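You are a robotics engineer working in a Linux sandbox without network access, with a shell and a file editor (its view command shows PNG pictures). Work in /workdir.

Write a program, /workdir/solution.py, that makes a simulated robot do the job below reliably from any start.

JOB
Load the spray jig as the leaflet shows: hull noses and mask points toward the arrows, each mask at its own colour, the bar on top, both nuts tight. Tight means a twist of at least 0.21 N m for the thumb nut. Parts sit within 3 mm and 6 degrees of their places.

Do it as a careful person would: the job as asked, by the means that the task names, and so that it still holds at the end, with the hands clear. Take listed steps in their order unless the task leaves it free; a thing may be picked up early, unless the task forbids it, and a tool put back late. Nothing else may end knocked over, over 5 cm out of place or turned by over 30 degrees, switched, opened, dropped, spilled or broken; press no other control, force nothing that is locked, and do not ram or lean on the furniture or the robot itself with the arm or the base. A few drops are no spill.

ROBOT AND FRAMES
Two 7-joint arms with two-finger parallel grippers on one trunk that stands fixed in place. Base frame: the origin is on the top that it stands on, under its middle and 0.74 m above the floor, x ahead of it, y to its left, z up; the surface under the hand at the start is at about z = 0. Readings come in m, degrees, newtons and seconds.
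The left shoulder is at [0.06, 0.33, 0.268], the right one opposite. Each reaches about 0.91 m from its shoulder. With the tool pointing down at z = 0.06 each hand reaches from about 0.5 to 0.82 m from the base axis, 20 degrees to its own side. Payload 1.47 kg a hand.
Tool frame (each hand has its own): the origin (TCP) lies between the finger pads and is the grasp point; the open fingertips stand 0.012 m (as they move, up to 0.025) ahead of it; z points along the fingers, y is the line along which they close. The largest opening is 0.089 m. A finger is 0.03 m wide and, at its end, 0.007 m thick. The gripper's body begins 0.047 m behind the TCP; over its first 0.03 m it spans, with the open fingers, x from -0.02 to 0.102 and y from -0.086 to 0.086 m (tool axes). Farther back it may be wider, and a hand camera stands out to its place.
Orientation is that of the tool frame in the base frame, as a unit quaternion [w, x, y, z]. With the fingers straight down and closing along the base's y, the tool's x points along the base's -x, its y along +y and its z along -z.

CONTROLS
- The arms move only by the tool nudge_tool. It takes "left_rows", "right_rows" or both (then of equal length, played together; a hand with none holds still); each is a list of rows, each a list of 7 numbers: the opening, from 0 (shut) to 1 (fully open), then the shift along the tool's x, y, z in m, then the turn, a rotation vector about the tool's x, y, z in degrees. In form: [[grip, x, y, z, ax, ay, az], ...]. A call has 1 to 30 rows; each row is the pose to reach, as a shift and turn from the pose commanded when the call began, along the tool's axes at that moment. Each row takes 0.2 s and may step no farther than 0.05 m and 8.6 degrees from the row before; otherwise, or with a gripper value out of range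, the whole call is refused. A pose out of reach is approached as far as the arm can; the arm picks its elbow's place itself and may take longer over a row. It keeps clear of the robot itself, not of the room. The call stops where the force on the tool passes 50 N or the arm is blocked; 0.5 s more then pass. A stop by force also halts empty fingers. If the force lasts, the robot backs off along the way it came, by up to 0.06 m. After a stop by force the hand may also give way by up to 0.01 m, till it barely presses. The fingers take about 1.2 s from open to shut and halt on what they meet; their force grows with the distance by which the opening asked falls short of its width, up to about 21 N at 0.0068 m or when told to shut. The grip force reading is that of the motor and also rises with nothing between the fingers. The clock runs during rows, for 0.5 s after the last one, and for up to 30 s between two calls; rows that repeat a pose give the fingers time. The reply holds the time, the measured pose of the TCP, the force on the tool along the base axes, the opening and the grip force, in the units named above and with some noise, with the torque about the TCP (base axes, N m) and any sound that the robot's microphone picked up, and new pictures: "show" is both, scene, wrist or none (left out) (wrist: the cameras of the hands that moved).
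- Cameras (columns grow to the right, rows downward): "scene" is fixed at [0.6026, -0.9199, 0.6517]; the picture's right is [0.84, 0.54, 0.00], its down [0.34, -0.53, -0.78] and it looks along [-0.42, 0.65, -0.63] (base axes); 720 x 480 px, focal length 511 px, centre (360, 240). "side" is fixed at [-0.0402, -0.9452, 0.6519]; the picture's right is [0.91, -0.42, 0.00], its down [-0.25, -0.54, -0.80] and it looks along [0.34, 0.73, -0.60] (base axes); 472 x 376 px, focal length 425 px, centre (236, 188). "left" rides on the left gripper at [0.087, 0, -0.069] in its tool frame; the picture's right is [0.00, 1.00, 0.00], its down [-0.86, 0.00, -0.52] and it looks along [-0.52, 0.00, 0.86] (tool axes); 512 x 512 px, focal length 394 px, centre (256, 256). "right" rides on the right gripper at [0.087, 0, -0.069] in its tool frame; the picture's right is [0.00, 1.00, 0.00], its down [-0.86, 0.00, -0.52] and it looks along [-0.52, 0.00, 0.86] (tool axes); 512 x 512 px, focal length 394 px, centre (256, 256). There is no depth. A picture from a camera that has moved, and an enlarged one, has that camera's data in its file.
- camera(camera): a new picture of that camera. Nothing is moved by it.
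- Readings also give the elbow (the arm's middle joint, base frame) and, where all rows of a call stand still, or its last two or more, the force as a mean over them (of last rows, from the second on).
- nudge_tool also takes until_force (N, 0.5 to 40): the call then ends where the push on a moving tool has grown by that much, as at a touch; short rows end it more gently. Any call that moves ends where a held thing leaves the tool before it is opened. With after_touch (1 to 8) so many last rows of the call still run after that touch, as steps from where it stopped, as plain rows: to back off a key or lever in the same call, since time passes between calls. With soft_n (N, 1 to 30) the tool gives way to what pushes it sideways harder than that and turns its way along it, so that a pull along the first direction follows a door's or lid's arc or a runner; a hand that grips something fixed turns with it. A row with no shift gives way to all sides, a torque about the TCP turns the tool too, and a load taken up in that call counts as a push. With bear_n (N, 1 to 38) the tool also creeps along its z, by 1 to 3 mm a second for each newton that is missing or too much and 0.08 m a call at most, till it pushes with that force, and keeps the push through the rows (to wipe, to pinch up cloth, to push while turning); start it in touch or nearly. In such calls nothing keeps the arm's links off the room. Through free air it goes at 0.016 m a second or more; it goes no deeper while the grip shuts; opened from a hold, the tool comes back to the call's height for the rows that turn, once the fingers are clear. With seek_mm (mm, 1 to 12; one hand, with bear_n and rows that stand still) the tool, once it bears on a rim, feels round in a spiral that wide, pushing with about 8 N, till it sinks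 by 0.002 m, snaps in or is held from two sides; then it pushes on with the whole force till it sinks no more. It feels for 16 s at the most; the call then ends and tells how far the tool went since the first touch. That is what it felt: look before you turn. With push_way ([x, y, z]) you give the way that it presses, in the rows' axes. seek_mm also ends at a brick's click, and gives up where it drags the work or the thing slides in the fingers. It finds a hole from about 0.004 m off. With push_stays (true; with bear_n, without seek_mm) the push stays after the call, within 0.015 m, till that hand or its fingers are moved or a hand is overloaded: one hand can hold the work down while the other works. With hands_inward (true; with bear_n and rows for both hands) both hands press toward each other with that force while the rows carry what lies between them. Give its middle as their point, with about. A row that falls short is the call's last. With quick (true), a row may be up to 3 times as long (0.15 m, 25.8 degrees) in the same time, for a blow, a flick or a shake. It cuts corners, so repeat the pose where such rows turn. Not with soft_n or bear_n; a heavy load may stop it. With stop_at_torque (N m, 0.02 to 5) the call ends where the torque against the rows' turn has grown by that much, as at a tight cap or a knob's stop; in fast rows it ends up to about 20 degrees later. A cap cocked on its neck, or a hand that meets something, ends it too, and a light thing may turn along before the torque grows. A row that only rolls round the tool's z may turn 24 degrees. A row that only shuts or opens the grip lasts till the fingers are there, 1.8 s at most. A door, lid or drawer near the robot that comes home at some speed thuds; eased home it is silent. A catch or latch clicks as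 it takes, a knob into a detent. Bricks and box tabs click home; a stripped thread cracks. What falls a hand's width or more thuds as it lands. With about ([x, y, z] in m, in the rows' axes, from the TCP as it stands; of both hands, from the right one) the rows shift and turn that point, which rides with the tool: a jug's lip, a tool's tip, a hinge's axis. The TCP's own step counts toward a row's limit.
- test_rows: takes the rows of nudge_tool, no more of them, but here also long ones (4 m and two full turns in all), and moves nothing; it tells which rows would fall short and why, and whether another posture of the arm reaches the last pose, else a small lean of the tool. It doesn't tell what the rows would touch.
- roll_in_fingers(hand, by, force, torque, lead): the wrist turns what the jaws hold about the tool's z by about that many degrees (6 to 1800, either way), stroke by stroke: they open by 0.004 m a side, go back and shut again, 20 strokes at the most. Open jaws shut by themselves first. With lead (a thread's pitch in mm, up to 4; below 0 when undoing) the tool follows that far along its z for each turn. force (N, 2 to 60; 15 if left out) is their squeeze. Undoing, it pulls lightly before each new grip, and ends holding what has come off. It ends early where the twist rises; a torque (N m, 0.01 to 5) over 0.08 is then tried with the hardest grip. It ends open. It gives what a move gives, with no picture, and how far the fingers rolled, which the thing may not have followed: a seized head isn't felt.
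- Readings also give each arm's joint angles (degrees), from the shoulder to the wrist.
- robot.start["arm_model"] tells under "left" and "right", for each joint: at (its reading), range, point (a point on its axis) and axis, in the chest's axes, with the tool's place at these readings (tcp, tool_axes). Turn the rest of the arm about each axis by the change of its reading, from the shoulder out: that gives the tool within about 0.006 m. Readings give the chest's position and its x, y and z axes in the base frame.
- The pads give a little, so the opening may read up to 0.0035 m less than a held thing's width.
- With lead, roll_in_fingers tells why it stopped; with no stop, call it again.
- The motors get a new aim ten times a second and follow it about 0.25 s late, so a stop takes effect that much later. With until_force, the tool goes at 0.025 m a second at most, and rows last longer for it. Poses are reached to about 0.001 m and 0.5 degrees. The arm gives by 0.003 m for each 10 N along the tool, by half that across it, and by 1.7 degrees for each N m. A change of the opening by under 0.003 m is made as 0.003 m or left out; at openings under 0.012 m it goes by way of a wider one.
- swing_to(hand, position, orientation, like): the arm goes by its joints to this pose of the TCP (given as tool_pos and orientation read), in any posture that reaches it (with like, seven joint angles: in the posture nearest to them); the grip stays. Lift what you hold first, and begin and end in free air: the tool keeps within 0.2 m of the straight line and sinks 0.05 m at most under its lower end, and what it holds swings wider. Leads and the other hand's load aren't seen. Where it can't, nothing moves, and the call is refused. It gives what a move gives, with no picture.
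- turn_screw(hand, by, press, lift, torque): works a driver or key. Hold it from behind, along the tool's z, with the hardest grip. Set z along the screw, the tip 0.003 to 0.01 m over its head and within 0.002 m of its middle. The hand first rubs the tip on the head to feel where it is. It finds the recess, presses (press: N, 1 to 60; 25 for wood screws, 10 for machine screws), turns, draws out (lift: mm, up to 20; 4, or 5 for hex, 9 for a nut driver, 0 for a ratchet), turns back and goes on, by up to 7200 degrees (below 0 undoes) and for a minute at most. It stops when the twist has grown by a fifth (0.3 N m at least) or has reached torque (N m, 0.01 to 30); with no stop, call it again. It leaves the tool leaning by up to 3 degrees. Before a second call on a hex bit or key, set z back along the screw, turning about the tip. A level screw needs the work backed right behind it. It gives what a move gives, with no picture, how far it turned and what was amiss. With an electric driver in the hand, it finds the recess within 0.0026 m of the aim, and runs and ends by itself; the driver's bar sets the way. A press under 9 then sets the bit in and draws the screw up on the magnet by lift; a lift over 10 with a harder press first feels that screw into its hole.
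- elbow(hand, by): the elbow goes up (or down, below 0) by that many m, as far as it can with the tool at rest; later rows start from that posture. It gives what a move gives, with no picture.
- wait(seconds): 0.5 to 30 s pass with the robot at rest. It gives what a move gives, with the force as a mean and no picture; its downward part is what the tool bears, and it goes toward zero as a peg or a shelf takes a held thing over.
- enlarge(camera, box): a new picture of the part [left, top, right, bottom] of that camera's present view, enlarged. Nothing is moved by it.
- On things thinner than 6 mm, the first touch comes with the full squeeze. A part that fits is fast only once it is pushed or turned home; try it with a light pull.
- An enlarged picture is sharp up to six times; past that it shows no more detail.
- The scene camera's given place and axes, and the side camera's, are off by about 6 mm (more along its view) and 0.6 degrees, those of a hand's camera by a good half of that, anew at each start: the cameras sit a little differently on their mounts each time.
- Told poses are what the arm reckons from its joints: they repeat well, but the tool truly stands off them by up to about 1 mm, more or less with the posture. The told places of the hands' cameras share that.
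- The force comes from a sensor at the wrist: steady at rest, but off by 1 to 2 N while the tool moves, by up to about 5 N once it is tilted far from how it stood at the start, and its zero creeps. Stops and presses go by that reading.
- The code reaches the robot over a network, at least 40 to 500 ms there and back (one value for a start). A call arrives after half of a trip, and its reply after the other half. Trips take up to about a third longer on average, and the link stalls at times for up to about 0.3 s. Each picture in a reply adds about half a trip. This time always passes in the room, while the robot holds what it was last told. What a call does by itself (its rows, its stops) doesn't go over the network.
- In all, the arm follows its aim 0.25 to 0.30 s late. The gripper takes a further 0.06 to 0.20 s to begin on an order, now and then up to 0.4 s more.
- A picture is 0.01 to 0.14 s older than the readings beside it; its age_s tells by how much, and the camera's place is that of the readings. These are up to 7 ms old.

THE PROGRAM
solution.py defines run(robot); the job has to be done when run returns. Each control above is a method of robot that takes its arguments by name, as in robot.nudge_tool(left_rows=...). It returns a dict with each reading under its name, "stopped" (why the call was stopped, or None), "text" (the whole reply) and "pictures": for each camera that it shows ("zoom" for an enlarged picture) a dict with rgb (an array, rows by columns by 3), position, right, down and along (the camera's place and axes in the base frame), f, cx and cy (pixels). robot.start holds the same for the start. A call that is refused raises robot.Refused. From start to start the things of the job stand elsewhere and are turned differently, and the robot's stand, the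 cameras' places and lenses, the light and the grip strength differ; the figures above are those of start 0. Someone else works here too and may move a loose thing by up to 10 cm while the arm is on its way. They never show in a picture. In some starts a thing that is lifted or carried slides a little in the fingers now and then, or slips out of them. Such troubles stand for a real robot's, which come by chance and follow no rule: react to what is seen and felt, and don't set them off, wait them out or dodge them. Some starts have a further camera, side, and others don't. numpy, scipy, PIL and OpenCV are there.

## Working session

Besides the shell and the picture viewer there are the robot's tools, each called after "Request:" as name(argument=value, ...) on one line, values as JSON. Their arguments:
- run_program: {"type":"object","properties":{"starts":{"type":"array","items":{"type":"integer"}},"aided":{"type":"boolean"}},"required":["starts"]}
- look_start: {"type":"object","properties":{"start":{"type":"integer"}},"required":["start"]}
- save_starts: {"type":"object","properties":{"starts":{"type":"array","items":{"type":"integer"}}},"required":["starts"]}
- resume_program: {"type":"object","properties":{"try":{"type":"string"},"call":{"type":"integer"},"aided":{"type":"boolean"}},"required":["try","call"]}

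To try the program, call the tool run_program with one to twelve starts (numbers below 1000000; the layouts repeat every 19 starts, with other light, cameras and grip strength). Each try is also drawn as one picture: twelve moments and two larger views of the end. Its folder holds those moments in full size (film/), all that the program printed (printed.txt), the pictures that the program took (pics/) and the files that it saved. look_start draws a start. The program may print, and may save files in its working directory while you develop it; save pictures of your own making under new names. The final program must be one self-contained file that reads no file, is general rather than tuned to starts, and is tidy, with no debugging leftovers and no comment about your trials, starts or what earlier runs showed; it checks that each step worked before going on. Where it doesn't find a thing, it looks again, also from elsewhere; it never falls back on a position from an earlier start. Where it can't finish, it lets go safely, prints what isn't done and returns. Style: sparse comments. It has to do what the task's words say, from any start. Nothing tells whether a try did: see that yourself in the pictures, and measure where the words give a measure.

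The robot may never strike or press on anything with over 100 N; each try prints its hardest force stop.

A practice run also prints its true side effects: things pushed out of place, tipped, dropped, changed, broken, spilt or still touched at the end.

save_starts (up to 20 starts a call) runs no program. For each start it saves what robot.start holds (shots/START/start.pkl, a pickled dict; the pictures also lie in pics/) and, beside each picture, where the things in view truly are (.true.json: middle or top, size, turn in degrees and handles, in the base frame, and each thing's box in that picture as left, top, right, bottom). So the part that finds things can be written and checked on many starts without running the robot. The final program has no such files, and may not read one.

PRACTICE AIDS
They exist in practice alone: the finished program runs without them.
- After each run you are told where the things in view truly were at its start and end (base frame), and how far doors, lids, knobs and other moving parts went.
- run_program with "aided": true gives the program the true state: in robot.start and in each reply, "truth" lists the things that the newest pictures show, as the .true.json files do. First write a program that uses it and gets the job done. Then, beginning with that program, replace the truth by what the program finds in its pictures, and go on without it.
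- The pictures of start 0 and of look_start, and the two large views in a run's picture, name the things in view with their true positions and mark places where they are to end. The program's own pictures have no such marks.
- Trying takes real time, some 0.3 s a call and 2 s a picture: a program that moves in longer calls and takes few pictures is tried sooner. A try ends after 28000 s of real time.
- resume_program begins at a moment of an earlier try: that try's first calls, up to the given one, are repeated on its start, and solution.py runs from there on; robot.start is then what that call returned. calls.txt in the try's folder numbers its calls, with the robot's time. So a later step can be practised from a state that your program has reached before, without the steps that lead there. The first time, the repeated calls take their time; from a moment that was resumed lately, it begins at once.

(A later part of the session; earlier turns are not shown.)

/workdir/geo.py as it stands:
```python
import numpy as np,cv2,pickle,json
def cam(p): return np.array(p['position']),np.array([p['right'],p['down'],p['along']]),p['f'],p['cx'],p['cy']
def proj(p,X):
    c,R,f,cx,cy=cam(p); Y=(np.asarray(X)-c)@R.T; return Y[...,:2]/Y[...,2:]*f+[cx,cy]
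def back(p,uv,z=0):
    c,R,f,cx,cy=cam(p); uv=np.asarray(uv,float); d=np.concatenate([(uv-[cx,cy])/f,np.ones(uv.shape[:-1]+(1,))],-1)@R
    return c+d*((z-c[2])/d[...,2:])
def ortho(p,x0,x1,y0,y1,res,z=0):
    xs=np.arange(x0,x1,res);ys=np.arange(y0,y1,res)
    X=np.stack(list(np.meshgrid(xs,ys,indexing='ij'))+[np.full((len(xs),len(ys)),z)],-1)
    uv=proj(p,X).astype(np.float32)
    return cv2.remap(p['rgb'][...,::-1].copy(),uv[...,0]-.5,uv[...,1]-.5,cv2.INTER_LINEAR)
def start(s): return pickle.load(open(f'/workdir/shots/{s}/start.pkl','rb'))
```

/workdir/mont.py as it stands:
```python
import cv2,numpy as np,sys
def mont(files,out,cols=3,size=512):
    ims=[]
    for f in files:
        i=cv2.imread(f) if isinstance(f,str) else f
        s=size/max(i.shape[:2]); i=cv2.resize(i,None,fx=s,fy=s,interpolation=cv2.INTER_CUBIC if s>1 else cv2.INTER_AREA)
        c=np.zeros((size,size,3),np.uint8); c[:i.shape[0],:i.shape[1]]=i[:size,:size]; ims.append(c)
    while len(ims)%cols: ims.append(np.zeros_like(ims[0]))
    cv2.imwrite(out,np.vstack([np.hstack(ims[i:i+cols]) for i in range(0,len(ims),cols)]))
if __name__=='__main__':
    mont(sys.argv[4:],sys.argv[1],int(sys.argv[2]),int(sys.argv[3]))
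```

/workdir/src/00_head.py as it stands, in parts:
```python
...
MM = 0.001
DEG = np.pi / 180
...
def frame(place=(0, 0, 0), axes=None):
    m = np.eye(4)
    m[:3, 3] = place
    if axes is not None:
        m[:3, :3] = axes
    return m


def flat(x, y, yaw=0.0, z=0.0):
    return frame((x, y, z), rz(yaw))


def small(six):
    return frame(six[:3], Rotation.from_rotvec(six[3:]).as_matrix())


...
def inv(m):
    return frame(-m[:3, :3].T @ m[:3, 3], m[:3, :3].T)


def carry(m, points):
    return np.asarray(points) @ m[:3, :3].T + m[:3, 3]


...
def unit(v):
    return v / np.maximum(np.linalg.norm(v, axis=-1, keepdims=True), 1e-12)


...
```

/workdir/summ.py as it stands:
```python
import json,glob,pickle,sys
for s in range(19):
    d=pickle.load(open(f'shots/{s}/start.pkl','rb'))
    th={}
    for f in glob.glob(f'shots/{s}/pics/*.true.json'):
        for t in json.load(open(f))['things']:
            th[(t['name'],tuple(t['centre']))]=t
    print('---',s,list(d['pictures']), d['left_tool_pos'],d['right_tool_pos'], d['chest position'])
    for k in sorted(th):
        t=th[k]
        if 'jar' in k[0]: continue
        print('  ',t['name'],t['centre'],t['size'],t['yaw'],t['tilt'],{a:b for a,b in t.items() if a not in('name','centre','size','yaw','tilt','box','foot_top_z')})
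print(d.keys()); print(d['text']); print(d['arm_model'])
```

View /workdir/v/a.png

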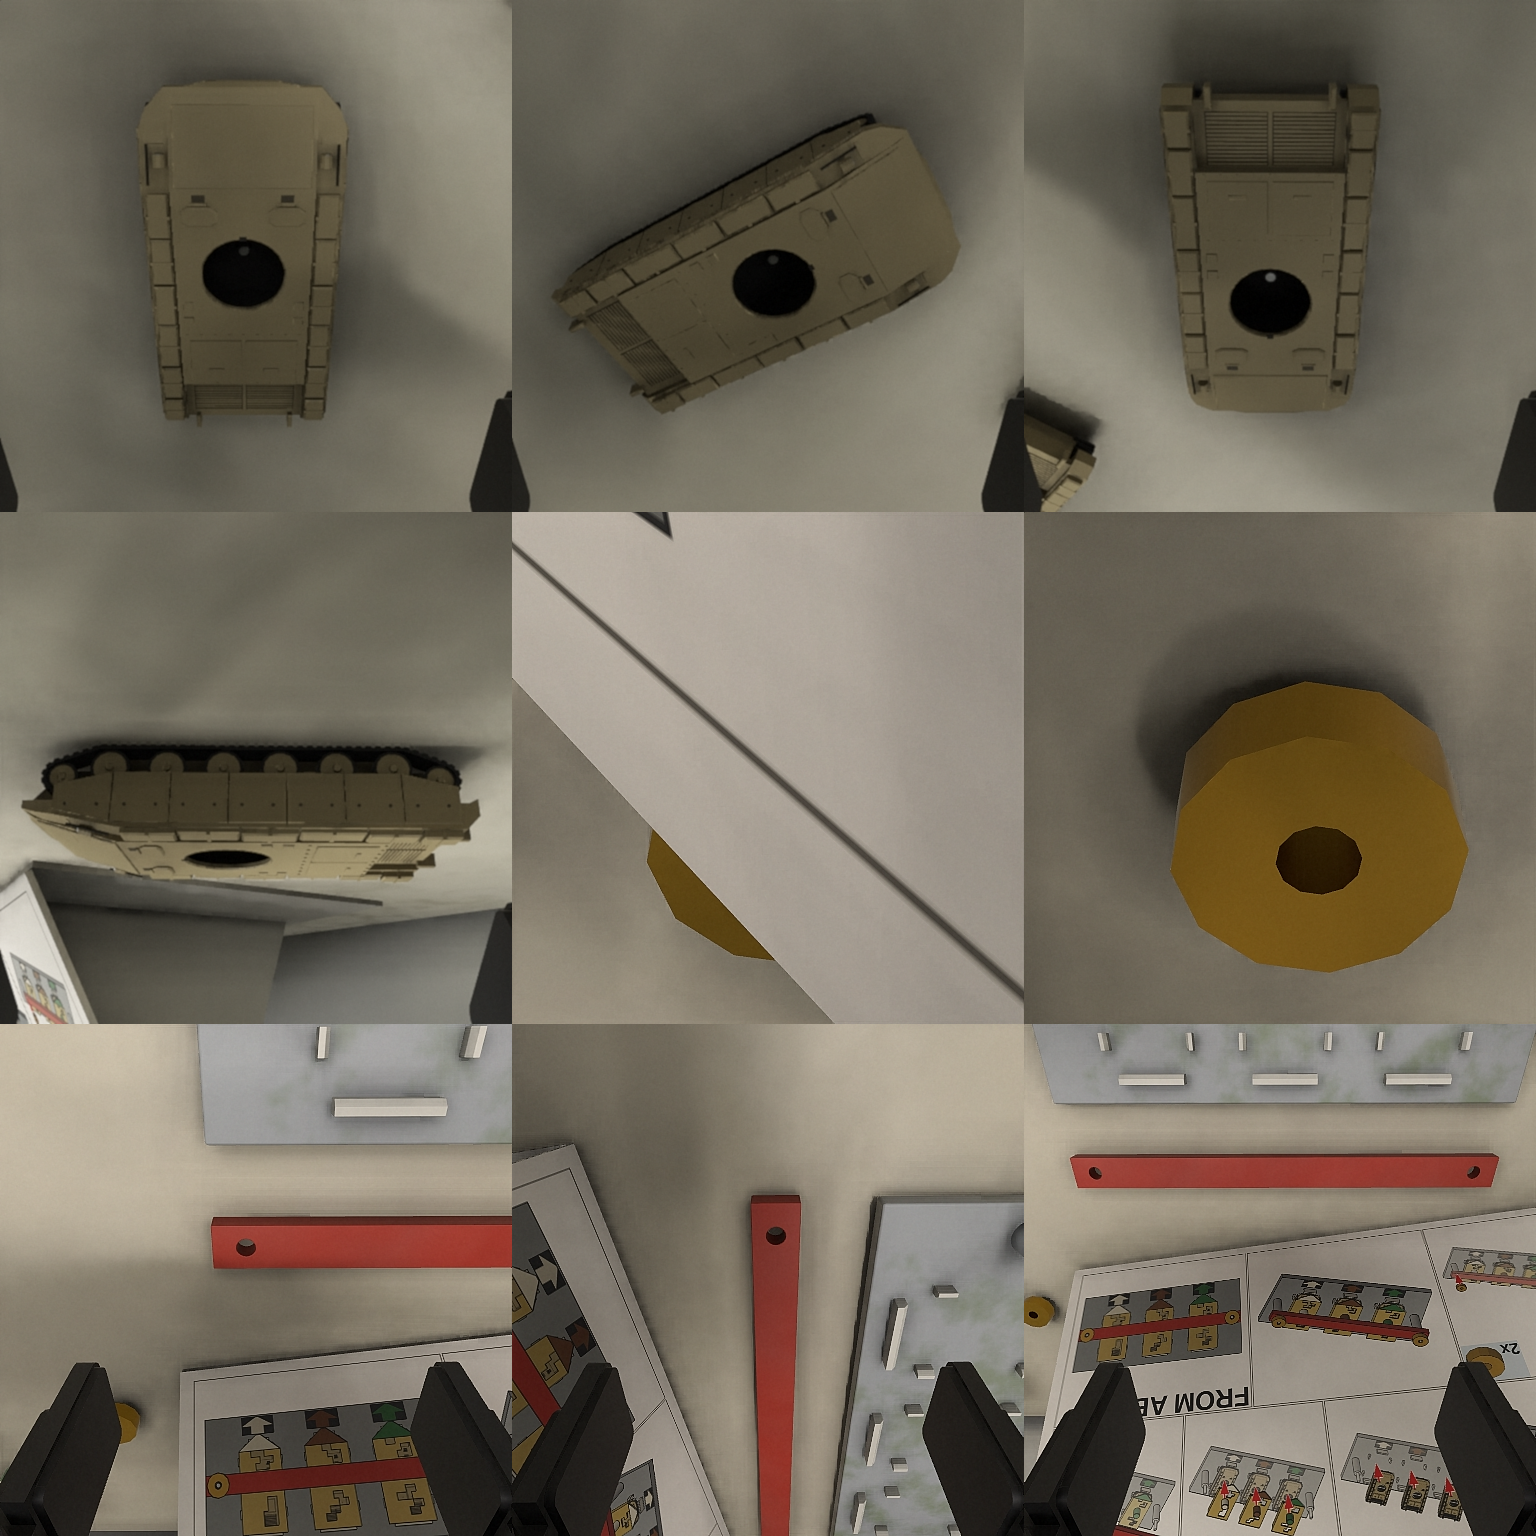

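View /workdir/runs/007_start12/film.png

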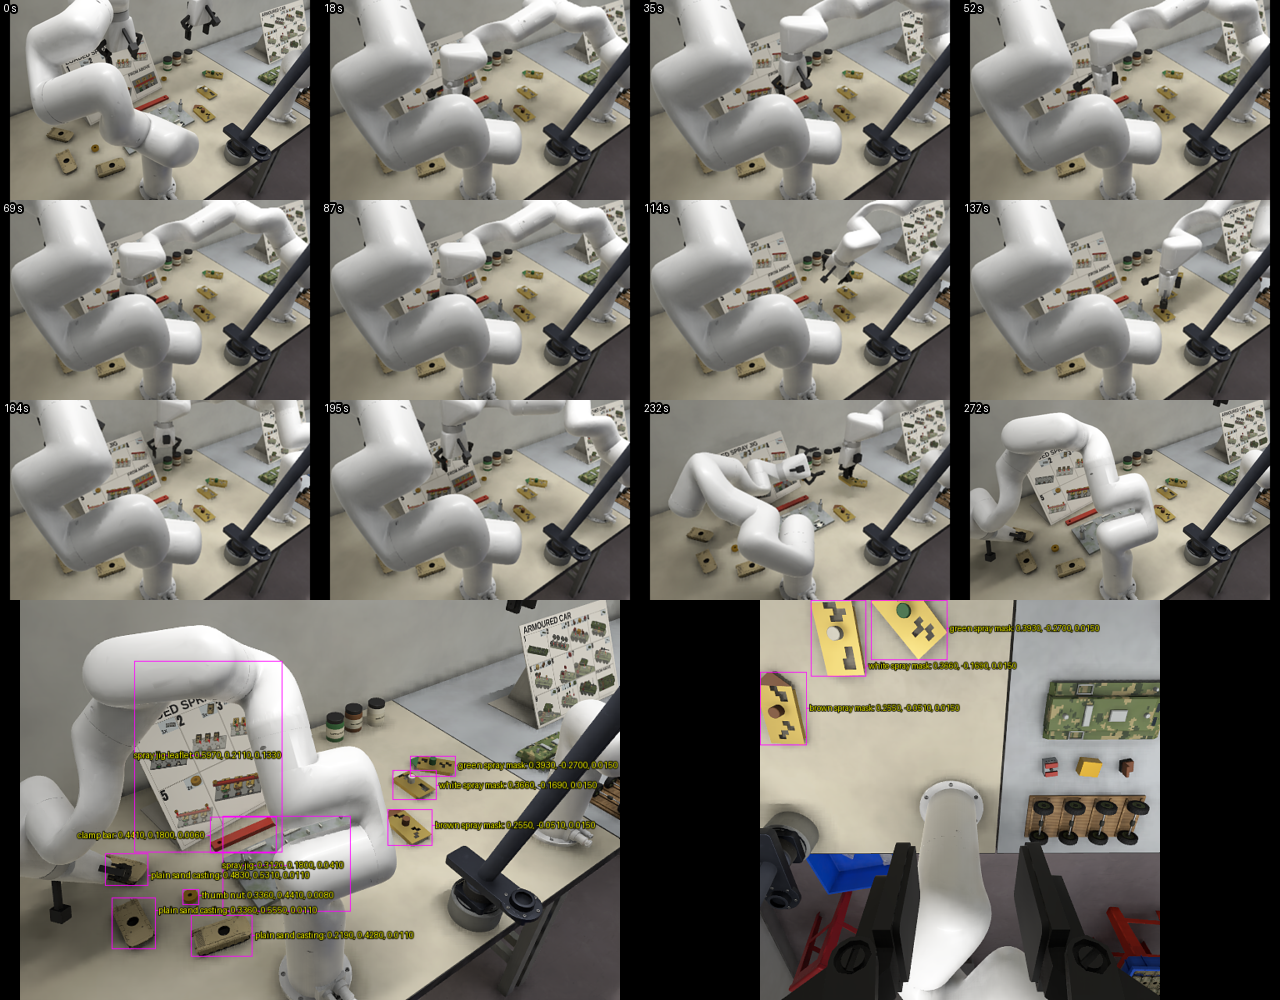

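```bash
cd /workdir && cat > t1.py <<'E'
import pickle,glob,numpy as np
R='runs/007_start12/'
last={}
for n in [f'J{i}' for i in range(18)]+'Mw0 Mw1 Mw2 Mw3 Mb0 Mb1 Mg0 Mg1 N0 N2 B0 B1 B4 Mh0 Mh1 Mu0 Mu1 Mu2 Mu3 H0 H1 H2 H3 H4 H5 Hs'.split():
    pic,st,tr=pickle.load(open(R+n+'.pkl','rb'))
    for t in tr:
        if 'leaflet' in t['name'] and 'spray' in t['name'] or 'green spray' in t['name']:
            k=(tuple(t['centre']),t['yaw'])
            if last.get(t['name'])!=k: print(n,st['t'],t['name'],k,t['size']); last[t['name']]=k
    if n in('N0','N2'): print(n,st['right_tool_pos'],pic['position'],st['right_contact_force'])
E
python3 t1.py; sed -n 60,90p runs/007_start12/printed.txt | cut -c1-200
```

```text
J0 10.2 green spray mask ((0.459, -0.307, 0.015), 130.0) [0.057, 0.116, 0.029]
J0 10.2 spray jig leaflet ((0.591, 0.211, 0.133), -83.0) [0.42, 0.193, 0.265]
Mg0 145.4 green spray mask ((0.393, -0.27, 0.015), 129.0) [0.057, 0.116, 0.029]
N0 159.0 spray jig leaflet ((0.592, 0.211, 0.133), -83.0) [0.42, 0.193, 0.265]
N0 [0.5745, -0.0578, 0.0597] [0.5743 0.0278 0.1283] [-0.5, 0.5, -0.1]
N2 167.0 spray jig leaflet ((0.597, 0.211, 0.133), -82.0) [0.42, 0.193, 0.265]
N2 [0.5752, -0.0578, 0.0598] [ 0.575  -0.1457  0.1289] [-0.4, 0.4, -0.4]
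 swing right [105. -39. -79. 149. -51.  52.  87.] dq 70.0 miss 4.1 dt 2.2 None 
 swing right [105. -39. -79. 149. -52.  53. 155.] dq 70.0 miss 5.1 dt 2.3 None 
 swing right [116. -36. -78. 150. -48.  50. 101.] dq 51.0 miss 3.6 dt 2.4 None 
 swing right [130. -38. -78. 150. -50.  51.  50.] dq 54.0 miss 3.8 dt 2.0 None 
 swing right [129. -36. -77. 151. -48.  50. -41.] dq 89.0 miss 1.9 dt 3.1 None 
 swing right [ 130.  -38.  -78.  150.  -50.   51. -130.] dq 87.0 miss 1.6 dt 2.7 None 
 swing right [ 96. -38. -91. 139. -50.  53. -45.] dq 86.0 miss 1.3 dt 3.0 None 
 swing right [ 96. -37. -91. 139. -49.  52.  14.] dq 60.0 miss 1.9 dt 2.6 None 
 swing right [ 96. -37. -91. 139. -50.  53.  75.] dq 61.0 miss 2.8 dt 2.1 None 
 swing right [ 96. -38. -91. 139. -50.  53. 135.] dq 62.0 miss 3.6 dt 2.1 None 
 swing right [ 129.  -39. -107.  117.  -44.   58.   48.] dq 85.0 miss 0.3 dt 3.2 None 
 swing right [ 163.  -43. -121.   95.  -40.   65.  -38.] dq 85.0 miss 2.9 dt 2.5 None 
 swing right [ 165.  -48. -126.   97.  -45.   58.  -35.] dq 8.0 miss 3.7 dt 1.1 None 
NO WAY right 0
 swing right [ 160.  -43. -116.   93.  -40.   70.    7.] dq 40.0 miss 1.8 dt 2.3 None 
 swing right [ 161.  -42. -118.   93.  -39.   69.   74.] dq 66.0 miss 1.6 dt 2.3 None 
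 swing right [ 162.  -41. -119.   93.  -38.   69.  141.] dq 66.0 miss 0.4 dt 2.2 None 
 swing right [ 165.  -48. -126.   97.  -45.   58.  145.] dq 11.0 miss 0.5 dt 1.2 None 
 swing right [ 162.  -41. -119.   93.  -38.   69.  141.] dq 10.0 miss 0.6 dt 1.7 None 
 swing right [ 163.  -42. -115.   98.  -41.   67.   59.] dq 82.0 miss 1.4 dt 2.5 None 
 swing right [ 164.  -43. -112.  103.  -44.   66.  -23.] dq 83.0 miss 1.7 dt 2.5 None 
 swing right [ 165.  -44. -108.  108.  -47.   64. -105.] dq 83.0 miss 1.7 dt 2.6 None 
 swing right [ 164.  -45. -107.  108.  -48.   65.  -14.] dq 90.0 miss 0.2 dt 3.2 None 
 swing right [ 165.  -44. -108.  108.  -48.   65.   75.] dq 90.0 miss 0.5 dt 2.7 None 
 swing right [ 165.  -44. -108.  108.  -47.   64.  165.] dq 90.0 miss 0.8 dt 2.6 None 
NO WAY right 0
NO WAY right 0
 swing right [143. -22. -93.  97. -28.  69.  89.] dq 76.0 miss 1.2 dt 2.9 None 
 swing right [122.  -1. -76.  86.  -9.  74.  12.] dq 75.0 miss 6.0 dt 2.5 None 
 swing right [100.  20. -60.  75.   9.  79. -64.] dq 77.0 miss 5.5 dt 2.4 None 
 swing right [  79.   41.  -44.   64.   27.   84. -140.] dq 78.0 miss 7.0 dt 2.4 None 
```

```bash
cd /workdir && python3 summ.py | cut -c1-330 | head -40; python3 - <<'E'
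import pickle,numpy as np
np.set_printoptions(precision=5,suppress=True)
s=pickle.load(open('shots/0/start.pkl','rb'))
print(s.keys()); p=s['pictures']['left']; print({k:v for k,v in p.items() if k!='rgb'}); print(s['left_tool_pos'],s['left_orientation'])
pic,st,tr=pickle.load(open('runs/007_start12/J3.pkl','rb')); print({k:v for k,v in pic.items() if k!='rgb'}); print(st['right_tool_pos'],st['right_orientation']); print(tr[0])
E
```

```text
--- 0 ['scene', 'right', 'left', 'side'] [0.3841, -0.0746, 0.3515] [0.3624, -0.5168, 0.3153] [0.0001, 0.0001, 0.268]
   brown spray mask [0.252, -0.363, 0.015] [0.057, 0.116, 0.029] -63.0 0 {}
   clamp bar [0.448, -0.053, 0.006] [0.33, 0.024, 0.012] -83.0 0 {}
   green spray mask [0.187, -0.541, 0.015] [0.057, 0.116, 0.029] -60.0 0 {}
   plain sand casting [0.11, 0.092, 0.011] [0.05, 0.104, 0.022] 95.0 0 {}
   plain sand casting [0.17, 0.232, 0.011] [0.05, 0.104, 0.022] -178.0 0 {}
   plain sand casting [0.364, 0.204, 0.011] [0.05, 0.104, 0.022] -166.0 0 {}
   spray jig [0.312, -0.12, 0.041] [0.33, 0.158, 0.083] -90.0 0 {}
   spray jig leaflet [0.607, -0.121, 0.133] [0.42, 0.193, 0.265] -86.0 0 {}
   thumb nut [0.389, -0.419, 0.008] [0.03, 0.03, 0.015] 30.0 0 {}
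   thumb nut [0.542, 0.167, 0.008] [0.03, 0.03, 0.015] -79.0 0 {}
   white spray mask [0.409, -0.533, 0.015] [0.057, 0.116, 0.029] 1.0 0 {}
--- 1 ['scene', 'right', 'left', 'side'] [0.4308, 0.1684, 0.3008] [0.4052, -0.2249, 0.306] [0.0002, 0.0001, 0.268]
   brown spray mask [0.257, -0.179, 0.015] [0.057, 0.116, 0.029] 2.0 0 {}
   clamp bar [0.446, 0.08, 0.006] [0.33, 0.024, 0.012] -92.0 0 {}
   green spray mask [0.242, -0.318, 0.015] [0.057, 0.116, 0.029] -30.0 0 {}
   plain sand casting [0.241, 0.362, 0.011] [0.05, 0.104, 0.022] -49.0 0 {}
   plain sand casting [0.423, 0.557, 0.011] [0.05, 0.104, 0.022] 86.0 0 {}
   plain sand casting [0.514, 0.414, 0.011] [0.05, 0.104, 0.022] 90.0 0 {}
   spray jig [0.312, 0.08, 0.041] [0.33, 0.158, 0.083] -90.0 0 {}
   spray jig leaflet [0.615, 0.08, 0.133] [0.42, 0.193, 0.265] -90.0 0 {}
   thumb nut [0.373, -0.143, 0.008] [0.03, 0.03, 0.015] 57.0 0 {}
   thumb nut [0.379, 0.348, 0.008] [0.03, 0.03, 0.015] -71.0 0 {}
   white spray mask [0.352, -0.253, 0.015] [0.057, 0.116, 0.029] 12.0 0 {}
--- 2 ['scene', 'right', 'left', 'side'] [0.398, 0.2356, 0.2811] [0.3781, -0.1019, 0.3188] [-0.0001, 0.0001, 0.2681]
   brown spray mask [0.289, -0.081, 0.015] [0.057, 0.116, 0.029] -90.0 0 {}
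   clamp bar [0.441, 0.18, 0.006] [0.33, 0.024, 0.012] -90.0 0 {}
   green spray mask [0.204, -0.342, 0.015] [0.057, 0.116, 0.029] 115.0 0 {}
   plain sand casting [0.249, 0.577, 0.011] [0.05, 0.104, 0.022] -123.0 0 {}
   plain sand casting [0.377, 0.547, 0.011] [0.05, 0.104, 0.022] 98.0 0 {}
   plain sand casting [0.38, 0.245, 0.011] [0.05, 0.104, 0.022] -175.0 0 {}
   spray jig [0.215, 0.16, 0.041] [0.33, 0.158, 0.083] -86.0 0 {}
   spray jig leaflet [0.588, 0.191, 0.133] [0.42, 0.193, 0.265] -93.0 0 {}
   thumb nut [0.436, 0.392, 0.008] [0.03, 0.03, 0.015] -85.0 0 {}
   thumb nut [0.504, -0.125, 0.008] [0.03, 0.03, 0.015] 126.0 0 {}
   white spray mask [0.338, -0.202, 0.015] [0.057, 0.116, 0.029] 86.0 0 {}
--- 3 ['scene', 'right', 'left', 'side'] [0.4225, 0.189, 0.2954] [0.3729, -0.1208, 0.2964] [0.0001, -0.0001, 0.268]
   brown spray mask [0.196, -0.111, 0.015] [0.057, 0.116, 0.029] -82.0 0 {}
   clamp bar [0.391, 0.13, 0.006] [0.33, 0.024, 0.012] -90.0 0 {}
   green spray mask [0.406, -0.323, 0.015] [0.057, 0.116, 0.029] 51.0 0 {}
dict_keys(['stopped', 'text', 't', 'left_tool_pos', 'left_orientation', 'left_contact_force', 'left_moment', 'left_width', 'left_grasp_force', 'left_joint angles', 'left_elbow', 'right_tool_pos', 'right_orientation', 'right_contact_force', 'right_moment', 'right_width', 'right_grasp_force', 'right_joint angles', 'right_elbow', 'chest position', 'chest axes', 'pictures', 'arm_model'])
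{'position': array([ 0.2977, -0.0753,  0.4207]), 'right': array([0.0002, 1.    , 0.0009]), 'down': array([ 0.8566, -0.0006,  0.5159]), 'along': array([ 0.5159,  0.0006, -0.8566]), 'f': 394.3, 'cx': 256.0, 'cy': 256.0, 'age_s': 0.046}
[0.3841, -0.0746, 0.3515] [0.0, 0.0, 1.0, 0.0]
{'position': array([0.3736, 0.3203, 0.1938]), 'right': array([ 0.7055, -0.7087,  0.0008]), 'down': array([-0.6067, -0.6034,  0.5176]), 'along': array([-0.3663, -0.3656, -0.8557]), 'f': 394.3, 'cx': 256.0, 'cy': 256.0, 'age_s': 0.023}
[0.3119, 0.2598, 0.1248] [0.001, 0.924, 0.382, 0.0]
{'name': 'spray jig', 'centre': [0.312, 0.18, 0.041], 'size': [0.33, 0.158, 0.083], 'yaw': -90.0, 'tilt': 0, 'foot_top_z': [0.0, 0.083]}
```

```bash
cd /workdir && cat > t1.py <<'E'
exec(open('src/00_head.py').read())
import pickle
np.set_printoptions(precision=5,suppress=True)
R='runs/007_start12/'
A=[]
for n in [f'J{i}' for i in range(18)]:
    pic,st,tr=pickle.load(open(R+n+'.pkl','rb'))
    w,x,y,z=st['right_orientation']; T=frame(st['right_tool_pos'],Rotation.from_quat([x,y,z,w]).as_matrix())
    C=frame(pic['position'],np.array([pic['right'],pic['down'],pic['along']]).T)
    A.append(inv(T)@C)
print(np.mean(A,0),np.std(A,0))
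from geo import *
pics=[pickle.load(open(R+f'J{i}.pkl','rb'))[0] for i in (0,8,4,12)]
cv2.imwrite('v/a.png',np.vstack([np.hstack([ortho(p,0.312-0.1,0.312+0.1,0.18-0.19,0.18+0.19,0.0005,0.012) for p in pics[i:i+2]]) for i in (0,2)]))
E
python3 t1.py
```

```text
[[-0.00085 -0.85599 -0.51698  0.08676]
 [ 1.      -0.00074 -0.00038 -0.0001 ]
 [-0.00002 -0.51699  0.85601 -0.06885]
 [ 0.       0.       0.       1.     ]] [[0.00072 0.00065 0.00107 0.00059]
 [0.00001 0.00104 0.00069 0.00063]
 [0.00099 0.00107 0.00065 0.00016]
 [0.      0.      0.      0.     ]]
```

View /workdir/v/a.png

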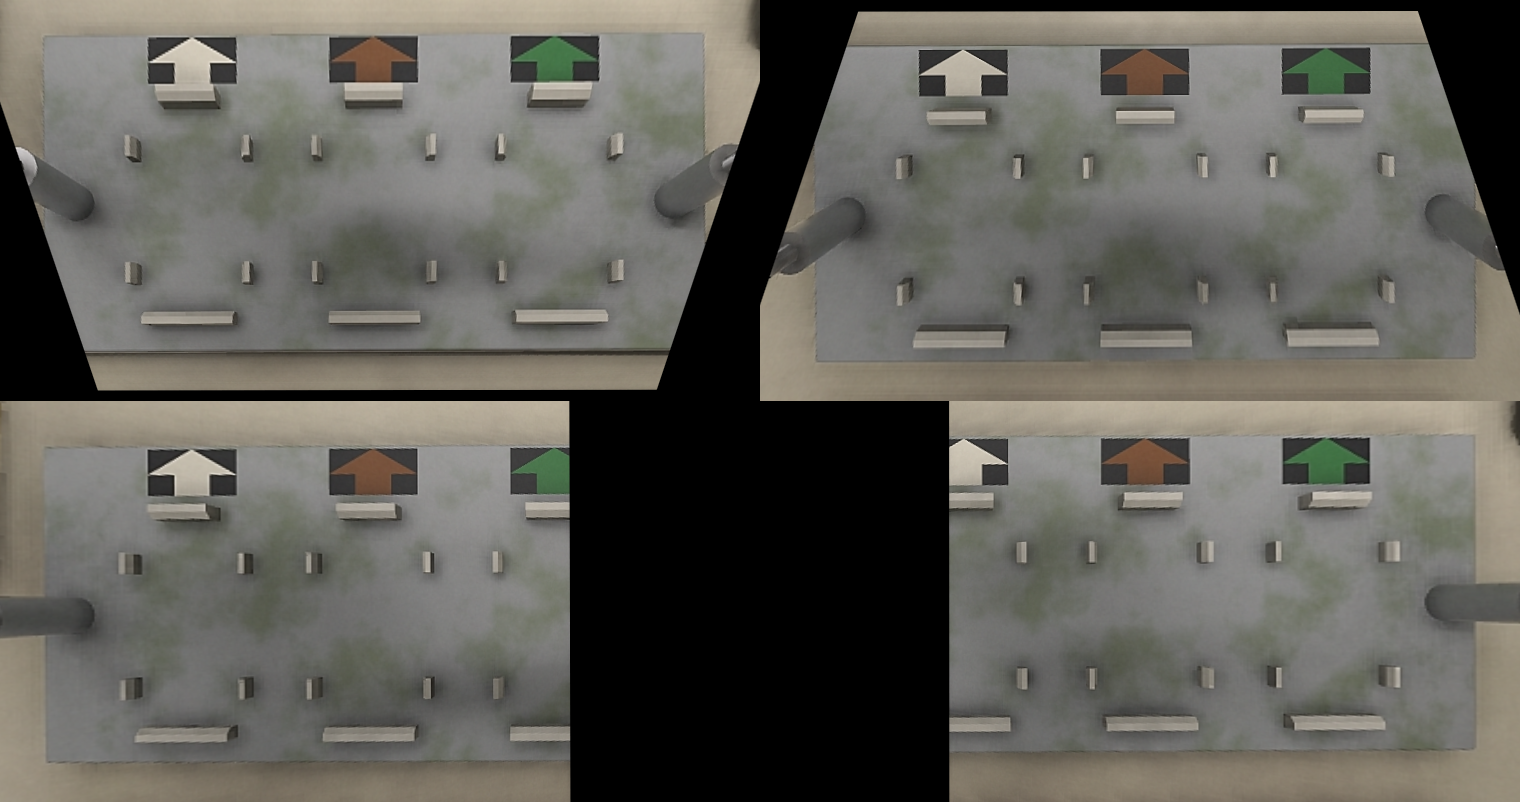

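```bash
cd /workdir && cat > devfit.py <<'E'
exec(open('/workdir/src/00_head.py').read())
import pickle
np.set_printoptions(precision=3,suppress=True,linewidth=200)
class Pic:
    def __init__(s,raw):
        s.rgb=raw['rgb'].astype(np.float32); s.told=frame(raw['position'],np.array([raw['right'],raw['down'],raw['along']]).T)
        u,_,v=np.linalg.svd(s.told[:3,:3]); s.told[:3,:3]=u@v
        s.f=raw['f']; s.c=np.array([raw['cx'],raw['cy']]); s.cam=s.told
    def proj(s,X,cam=None):
        Y=carry(inv(s.cam if cam is None else cam),X); return Y[...,:2]/np.maximum(Y[...,2:],1e-3)*s.f+s.c
    def at(s,uv):
        sh=uv.shape[:-1]; uv=(uv.reshape(len(uv),-1,2)-0.5).astype(np.float32)
        return cv2.remap(s.rgb,uv[...,0],uv[...,1],cv2.INTER_LINEAR,borderMode=cv2.BORDER_REPLICATE).reshape(sh+(3,))
    def back(s,uv,z):
        d=np.r_[(np.array(uv)-s.c)/s.f,1]@s.cam[:3,:3].T; return s.cam[:3,3]+d*(z-s.cam[2,3])/d[2]
def load(n,R='/workdir/runs/007_start12/'): return Pic(pickle.load(open(R+n+'.pkl','rb'))[0])
def seg(a,b,n,prof=((0,0),),tint=(0,0,0),m=0.1):
    # a,b 3D mm ; inside on left ; prof: (outward, dz)
    a,b=np.array(a,float),np.array(b,float); t=unit(b-a); o=np.array([t[1],-t[0],0])
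    P=a+np.linspace(m,1-m,n)[:,None]*(b-a); prof=(list(prof)*3)[:3]
    return np.stack([P+o*u+(0,0,z) for u,z in prof],1)*MM,np.tile(t,(n,1)),np.tile(o,(n,1)),np.tile(tint,(n,1))
def poly(C,z,ns,**k):
    return [seg((*C[i],z),(*C[(i+1)%len(C)],z),ns[i] if np.ndim(ns) else ns,**k) for i in range(len(C)) if not np.ndim(ns) or ns[i]]
def rect(x0,x1,y0,y1): return [(x0,y0),(x1,y0),(x1,y1),(x0,y1)]
def circ(x,y,z,r,n,prof=((0,0),),tint=(0,0,0)):
    a=np.arange(n)*2*np.pi/n; o=np.c_[np.cos(a),np.sin(a),0*a]; P=o*r+(x,y,z); prof=(list(prof)*3)[:3]
    return [(np.stack([P+o*u+(0,0,dz) for u,dz in prof],1)*MM,np.c_[-o[:,1],o[:,0],0*a],o,np.tile(tint,(n,1)))]
def join(L): return [np.concatenate(x) for x in zip(*L)]
def match(p,M,S,rng,thr=4):
    P,t,o,tint=S; W=carry(M,P); uv=p.proj(W); u0=uv[:,0]
    tt=unit(p.proj(W[:,0]+1e-4*t@M[:3,:3].T)-u0); n=np.c_[tt[:,1],-tt[:,0]]
    n*=np.sign(((p.proj(W[:,0]+1e-4*o@M[:3,:3].T)-u0)*n).sum(1))[:,None]
    k=(uv*n[:,None]).sum(2).argmax(1); u=uv[np.arange(len(k)),k]
    s=np.arange(-rng-1,rng+1.01,0.5)
    G=p.at(u[:,None,None]+s[None,:,None,None]*n[:,None,None]+np.array([-1.,0,1])[None,None,:,None]*tt[:,None,None]).mean(2)
    d=G[:,:-2]-G[:,2:]; s=s[1:-1]
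    has=np.abs(tint).sum(1)>0
    g=np.where(has[:,None],(d*unit(tint)[:,None]).sum(2),np.linalg.norm(d,axis=2))
    j=(g*np.exp(-0.5*(s/rng)**2))[:,1:-1].argmax(1)+1; i=np.arange(len(j))
    a,b,c=g[i,j-1],g[i,j],g[i,j+1]; off=s[j]+0.5*np.clip(0.5*(a-c)/np.minimum(a-2*b+c,-1e-6),-1,1)
    ok=(b>thr)&(u>3).all(1)&(u<509).all(1)&(G.max(2).min(1)>12)|(b>25)&(u>3).all(1)&(u<509).all(1)
    return np.flatnonzero(ok),k[ok],n[ok],(u+off[:,None]*n)[ok]
def bundle(pics,shape,geo,free,poses,rngs=(12,8,5,3,2,2),cam=None,camfree=True,own=0.0,thr=4):
    # poses: one flat pose (x,y,yaw)
    x=np.r_[np.zeros(6) if cam is None else cam,poses,[geo[k] for k in free],np.zeros(6*len(pics))]; x0=x.copy(); nf=len(free)
    def un(x):
        g=dict(geo); g.update(zip(free,x[9:9+nf])); 
        return [p.told@small(x[:6])@small(x[9+nf+6*i:][:6]*own) for i,p in enumerate(pics)],flat(*x[6:9]),shape(**g),g
    for r in rngs:
        C,M,S,g=un(x)
        for p,c in zip(pics,C): p.cam=c
        ms=[match(p,M,S,r*p.f/394,thr) for p in pics]
        def res(x):
            C,M,S,g=un(x); W=carry(M,S[0])
            e=[((p.proj(W[i,k],c)-u)*n).sum(1)*394/p.f for p,c,(i,k,n,u) in zip(pics,C,ms)]
            return np.concatenate(e+[(x[:6]-x0[:6])*(10 if camfree else 1e5),x[9+nf:]*np.tile([1000]*3+[300]*3,len(pics)),(x[9:9+nf]-x0[9:9+nf])*0.05])
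        sol=least_squares(res,x,loss='soft_l1' if r>4 else 'cauchy',f_scale=r/6,x_scale=np.r_[[1e-3]*9,[1]*nf,[1e-3]*6*len(pics)],max_nfev=8); x=sol.x
        print(r,len(sol.fun),'med',np.median(np.abs(sol.fun)).round(3))
    C,M,S,g=un(x)
    for p,c in zip(pics,C): p.cam=c
    print('cam',x[:3]/MM,x[3:6]/DEG,'pose',x[6:8]/MM,x[8]/DEG); print({k:round(float(g[k]),2) for k in free})
    return x,g,ms
def draw(p,M,S,m=None,z=2):
    im=cv2.resize(p.rgb[...,::-1].astype(np.uint8),None,fx=z,fy=z,interpolation=cv2.INTER_CUBIC)
    uv=p.proj(carry(M,S[0]))
    for q in (uv.reshape(-1,2) if m is None else uv[m[0],m[1]]): cv2.circle(im,tuple(int(v) for v in np.clip((q*z-.5)*16,-1e5,1e5)),16,(255,0,255),-1,cv2.LINE_AA,4)
    return im
E
cat > t2.py <<'E'
from devfit import *
def jig(L=79,W=165,z=12,a0=55,a1=78,aw=22,pitch=90,sh=64.5,sw=9,hw=21.5,tip=77.7):
    S=poly(rect(-L,L,-W,W),z,(12,20,12,20),tint=(-1,0,1.1),m=.04)
    for y in (-pitch,0,pitch):
        S+=poly(rect(a0,a1,y-aw,y+aw),z,(5,0,5,0),tint=(-1,-1,-1))
        S+=[seg((a0,y+aw,z),(a0,y+sw,z),3,tint=(-1,-1,-1),m=.2),seg((a0,y-sw,z),(a0,y-aw,z),3,tint=(-1,-1,-1),m=.2)]
        S+=poly([(a0,y-sw),(sh,y-sw),(sh,y-hw),(tip,y),(sh,y+hw),(sh,y+sw),(a0,y+sw)],z,(3,3,6,6,3,3,0),tint=(1,1,.5),m=.2)
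    return join(S)
if __name__=='__main__':
    pics=[load(f'J{i}') for i in range(16)]
    geo=dict(L=79,W=165,z=12,a0=55,a1=78,aw=22,pitch=90,sh=64.5,sw=9,hw=21.5,tip=77.7)
    x,g,ms=bundle(pics,jig,geo,[],[.312,.18,np.pi],rngs=(20,14,9,5,3))
    x,g,ms=bundle(pics,jig,geo,list(geo),x[6:9],rngs=(3,2,2),cam=x[:6])
    x,g,ms=bundle(pics,jig,g,list(geo),x[6:9],rngs=(2,2),cam=x[:6],own=1.0)
    o=x[9+len(geo):].reshape(-1,6); print(np.c_[o[:,:3]/MM,o[:,3:]/DEG])
    pickle.dump((x,g,[p.cam for p in pics]),open('v/cal12.pkl','wb'))
    cv2.imwrite('v/a.png',np.hstack([draw(pics[i],flat(*x[6:9]),jig(**g),ms[i]) for i in (9,2)]))
E
time python3 t2.py
```

```text
20 2157 med 0.626
14 2186 med 0.479
9 2188 med 0.477
5 2184 med 0.463
3 2176 med 0.374
cam [-3.011 -4.065 -0.221] [-0.253  0.034  0.144] pose [310.84  179.627] 180.10463332873925
{}
3 2181 med 0.192
2 2176 med 0.17
2 2171 med 0.158
cam [ -3.181   5.893 -16.231] [-0.216  0.08   0.11 ] pose [310.471 179.651] 180.16774928983628
{'L': 78.06, 'W': 163.79, 'z': 31.07, 'a0': 53.89, 'a1': 77.94, 'aw': 21.96, 'pitch': 90.06, 'sh': 64.2, 'sw': 8.91, 'hw': 22.06, 'tip': 76.92}
2 2172 med 0.093
2 2171 med 0.074
cam [ -2.794   5.651 -16.183] [-0.227 -0.043  0.223] pose [310.867 179.836] 180.03281702075904
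{'L': 78.14, 'W': 163.94, 'z': 30.79, 'a0': 53.98, 'a1': 78.1, 'aw': 21.97, 'pitch': 90.11, 'sh': 64.3, 'sw': 8.91, 'hw': 22.11, 'tip': 77.04}
[[-0.046 -0.011  0.134  0.053 -0.026 -0.006]
 [-0.042 -0.032  0.572 -0.016 -0.02  -0.02 ]
 [ 0.166 -0.062  0.133  0.041  0.011 -0.007]
 [ 0.132 -0.135  0.08   0.036 -0.006 -0.028]
 [ 0.341 -0.079  0.226  0.012  0.033  0.007]
 [ 0.072  0.182 -0.057  0.054  0.016  0.008]
 [-0.02   0.307 -0.204 -0.032  0.114  0.047]
 [-0.221 -0.075 -0.19  -0.056  0.155  0.07 ]
 [ 0.027  0.1   -0.213 -0.084  0.021  0.024]
 [-0.209 -0.32  -0.169 -0.162  0.084  0.015]
 [ 0.034 -0.002 -0.169 -0.152 -0.011 -0.008]
 [ 0.263  0.088 -0.282 -0.173 -0.024 -0.011]
 [-0.103 -0.089  0.222 -0.045 -0.017 -0.005]
 [-0.101  0.341  0.052  0.016  0.004  0.013]
 [ 0.014 -0.014  0.14   0.033 -0.043 -0.022]
 [-0.146 -0.017  0.002  0.035 -0.066 -0.036]]
real	0m21.705s
user	0m27.322s
sys	0m0.279s
```

```bash
cd /workdir && python3 - <<'E'
import cv2,numpy as np
from mont import mont
R='runs/007_start12/'
a=cv2.imread(R+'J16.png');b=cv2.imread(R+'J9.png');c=cv2.imread(R+'J16z.png');d=cv2.imread(R+'J17.png');e=cv2.imread(R+'J5.png')
mont([a[150:380,20:250],a[40:270,200:430],c,b[30:230,40:320],d,e[180:400,80:300]],'v/a.png',3,600)
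E
```

```text
(no output)
```

View /workdir/v/a.png

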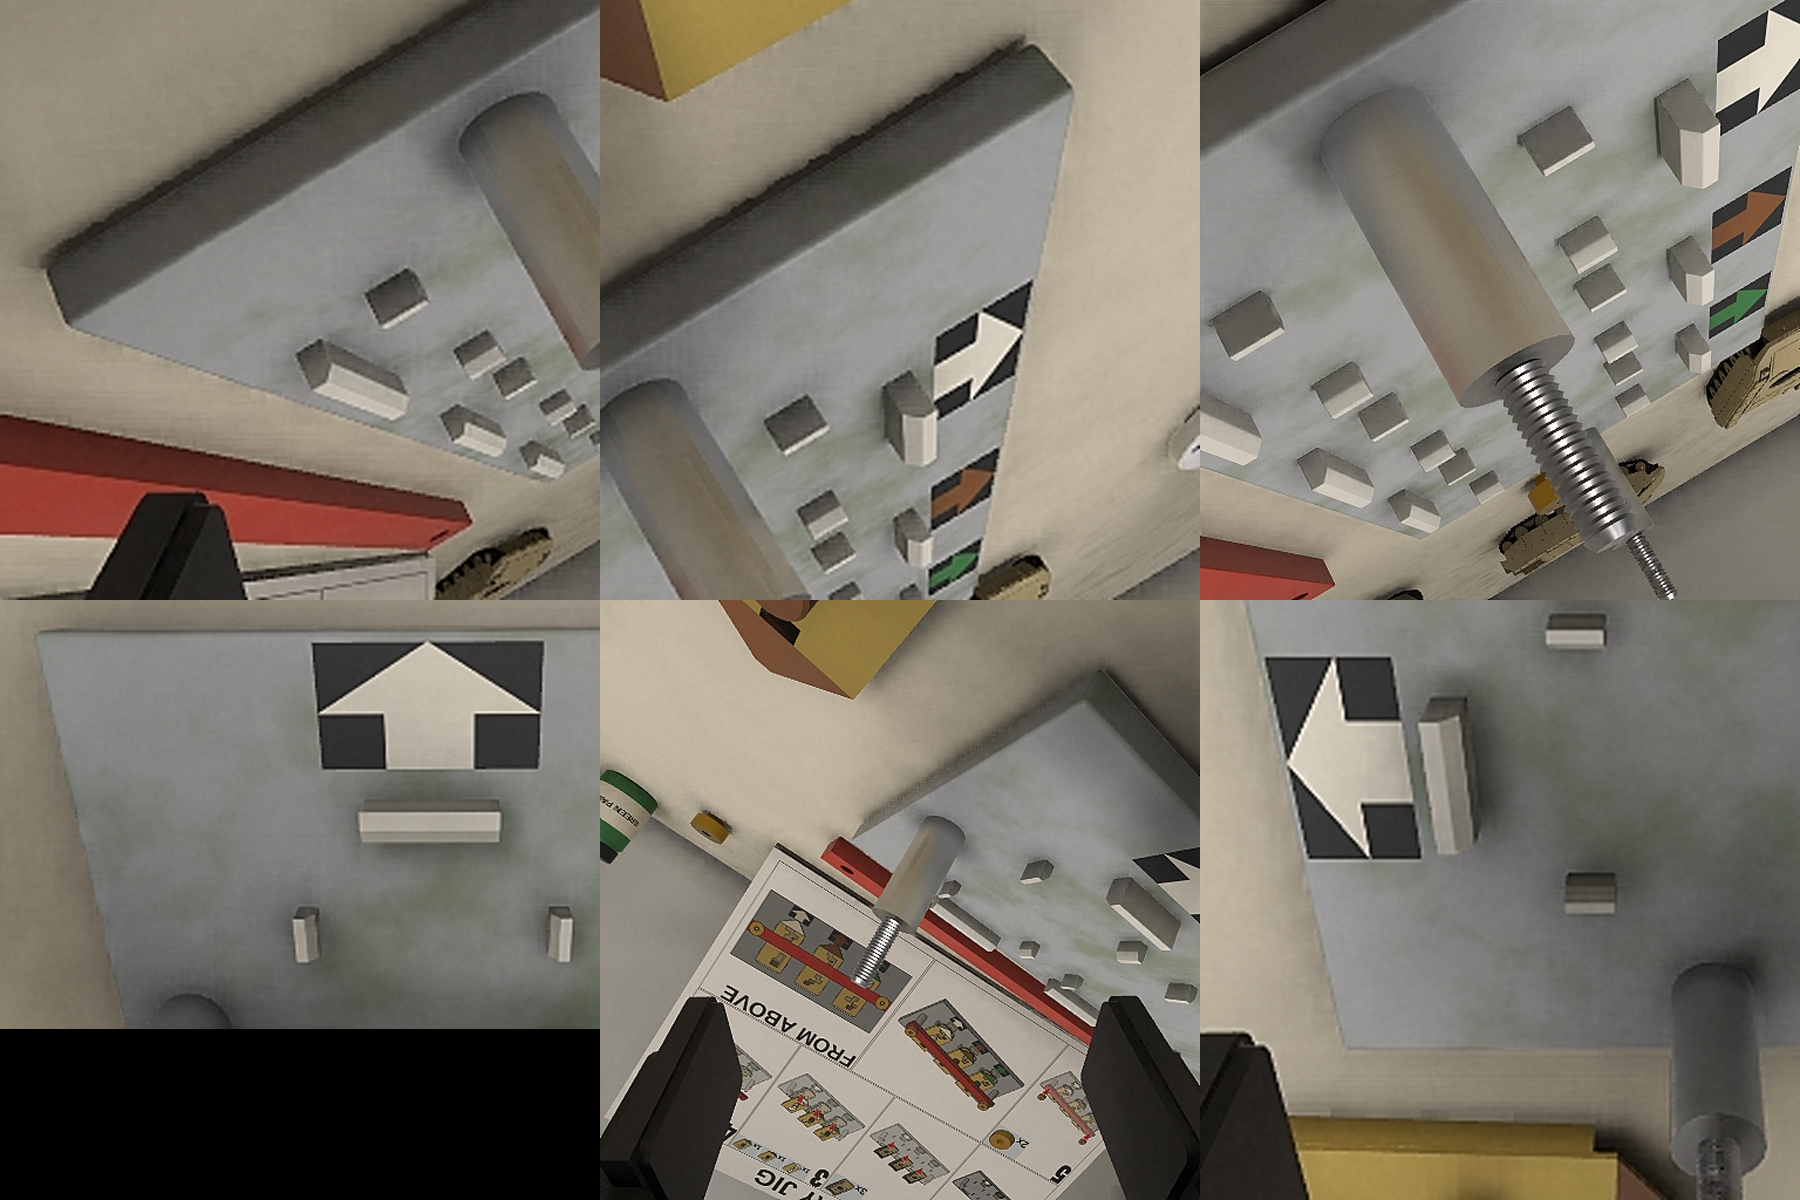

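```bash
cd /workdir && cat > t2.py <<'E'
from devfit import *
G0=dict(Lf=79,Lr=79,W=165,z=12,a0=55,a1=79,aw=22,sh=65.3,sw=9,hw=22,tip=78,sx=-4,sy=149,pr=9,pz=51,sr=4,sz=83,
  f0=44,f1=49,fw=14,fh=8,r0=-62,r1=-67,rw=22,rh=8,p1=21,p2=-41,pl=5,pi=26,po=30,ph=8,ch=3,cz=4)
def jig(Lf,Lr,W,z,a0,a1,aw,sh,sw,hw,tip,sx,sy,pr,pz,sr,sz,f0,f1,fw,fh,r0,r1,rw,rh,p1,p2,pl,pi,po,ph,ch,cz):
    S=poly(rect(-Lr,Lf,-W,W),z,(12,20,12,20),tint=(-1,0,1.1),m=.04,prof=((0,0),(0,-z)))
    for y in (-90,0,90):
        S+=poly(rect(a0,a1,y-aw,y+aw),z,(5,0,5,0),tint=(-1,-1,-1))
        S+=[seg((a1,y-aw,z),(a1,y-8,z),3,tint=(-1,-1,-1),m=.2),seg((a1,y+8,z),(a1,y+aw,z),3,tint=(-1,-1,-1),m=.2)]
        S+=[seg((a0,y+aw,z),(a0,y+sw,z),3,tint=(-1,-1,-1),m=.2),seg((a0,y-sw,z),(a0,y-aw,z),3,tint=(-1,-1,-1),m=.2)]
        S+=poly([(a0,y-sw),(sh,y-sw),(sh,y-hw),(tip,y),(sh,y+hw),(sh,y+sw),(a0,y+sw)],z,(3,3,6,6,3,3,0),tint=(1,1,.5),m=.2)
        k=dict(tint=(1,0,-1),m=.25)
        def block(C,h,inner,ns):
            return [seg((*C[i],z),(*C[(i+1)%4],z),ns[i],prof=((0,0),(0,h-cz),(-ch,h)) if i==inner else ((0,0),(0,h)),**k) for i in range(4) if ns[i]]
        S+=block(rect(f0,f1,y-fw,y+fw),fh,3,(1,4,1,4))+block(rect(r1,r0,y-rw,y+rw),rh,1,(1,5,1,5))
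        for p in (p1,p2):
            S+=block(rect(p-pl,p+pl,y+pi,y+po),ph,0,(2,1,2,1))+block(rect(p-pl,p+pl,y-po,y-pi),ph,2,(2,1,2,1))
    return join(S)
if __name__=='__main__':
    pics=[load(f'J{i}') for i in range(18)]
    x,g,ms=bundle(pics,jig,G0,[],[.312,.18,np.pi],rngs=(20,14,9,5,3))
    free=[k for k in G0 if k not in 'Lf sx sy pr pz sr sz'.split()]
    x,g,ms=bundle(pics,jig,g,free,x[6:9],rngs=(4,3,2),cam=x[:6],thr=3)
    x,g,ms=bundle(pics,jig,g,free,x[6:9],rngs=(3,2,2),cam=x[:6],own=1.0,thr=3)
    o=x[9+len(free):].reshape(-1,6); print(np.c_[o[:,:3]/MM,o[:,3:]/DEG][-4:])
    pickle.dump((x,g,[p.cam for p in pics]),open('v/cal12.pkl','wb'))
    cv2.imwrite('v/a.png',np.hstack([draw(pics[i],flat(*x[6:9]),jig(**g),ms[i]) for i in (9,16)]))
E
time python3 t2.py
```

```text
20 2843 med 0.843
14 2817 med 0.539
9 2768 med 0.479
5 2752 med 0.463
3 2713 med 0.334
cam [-3.023 -4.065 -0.264] [-0.247  0.041  0.12 ] pose [311.444 179.651] 180.14889654720238
{}
4 3325 med 0.243
3 3328 med 0.212
2 3278 med 0.197
cam [-3.128 -2.902 -1.419] [-0.191  0.075  0.106] pose [311.486 179.638] 180.17472129716796
{'Lr': 77.02, 'W': 163.86, 'z': 13.88, 'a0': 54.88, 'a1': 77.76, 'aw': 21.95, 'sh': 65.18, 'sw': 8.91, 'hw': 22.06, 'tip': 77.91, 'f0': 33.49, 'f1': 48.74, 'fw': 13.7, 'fh': 10.79, 'r0': -62.83, 'r1': -65.21, 'rw': 21.92, 'rh': 8.39, 'p1': 20.88, 'p2': -40.2, 'pl': 4.83, 'pi': 25.6, 'po': 29.96, 'ph': 7.55, 'ch': 2.05, 'cz': 2.72}
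3 3298 med 0.112
2 3287 med 0.086
2 3289 med 0.085
cam [-2.863 -3.297 -0.948] [-0.19  -0.001  0.173] pose [311.888 179.881] 180.0951965719345
{'Lr': 77.03, 'W': 163.87, 'z': 13.27, 'a0': 54.9, 'a1': 77.79, 'aw': 21.95, 'sh': 65.2, 'sw': 8.91, 'hw': 22.09, 'tip': 77.93, 'f0': 33.47, 'f1': 48.78, 'fw': 13.74, 'fh': 10.83, 'r0': -60.28, 'r1': -65.14, 'rw': 21.96, 'rh': 8.61, 'p1': 20.89, 'p2': -40.04, 'pl': 4.88, 'pi': 25.55, 'po': 29.97, 'ph': 7.69, 'ch': 1.87, 'cz': 2.8}
[[ 0.198  0.019  0.306  0.03  -0.097 -0.049]
 [-0.131  0.008 -0.085  0.032 -0.08  -0.059]
 [-0.138 -0.128 -0.831  0.022 -0.026 -0.06 ]
 [ 0.099  0.396 -0.007 -0.013  0.203  0.026]]
real	0m51.258s
user	0m59.862s
sys	0m0.272s
```

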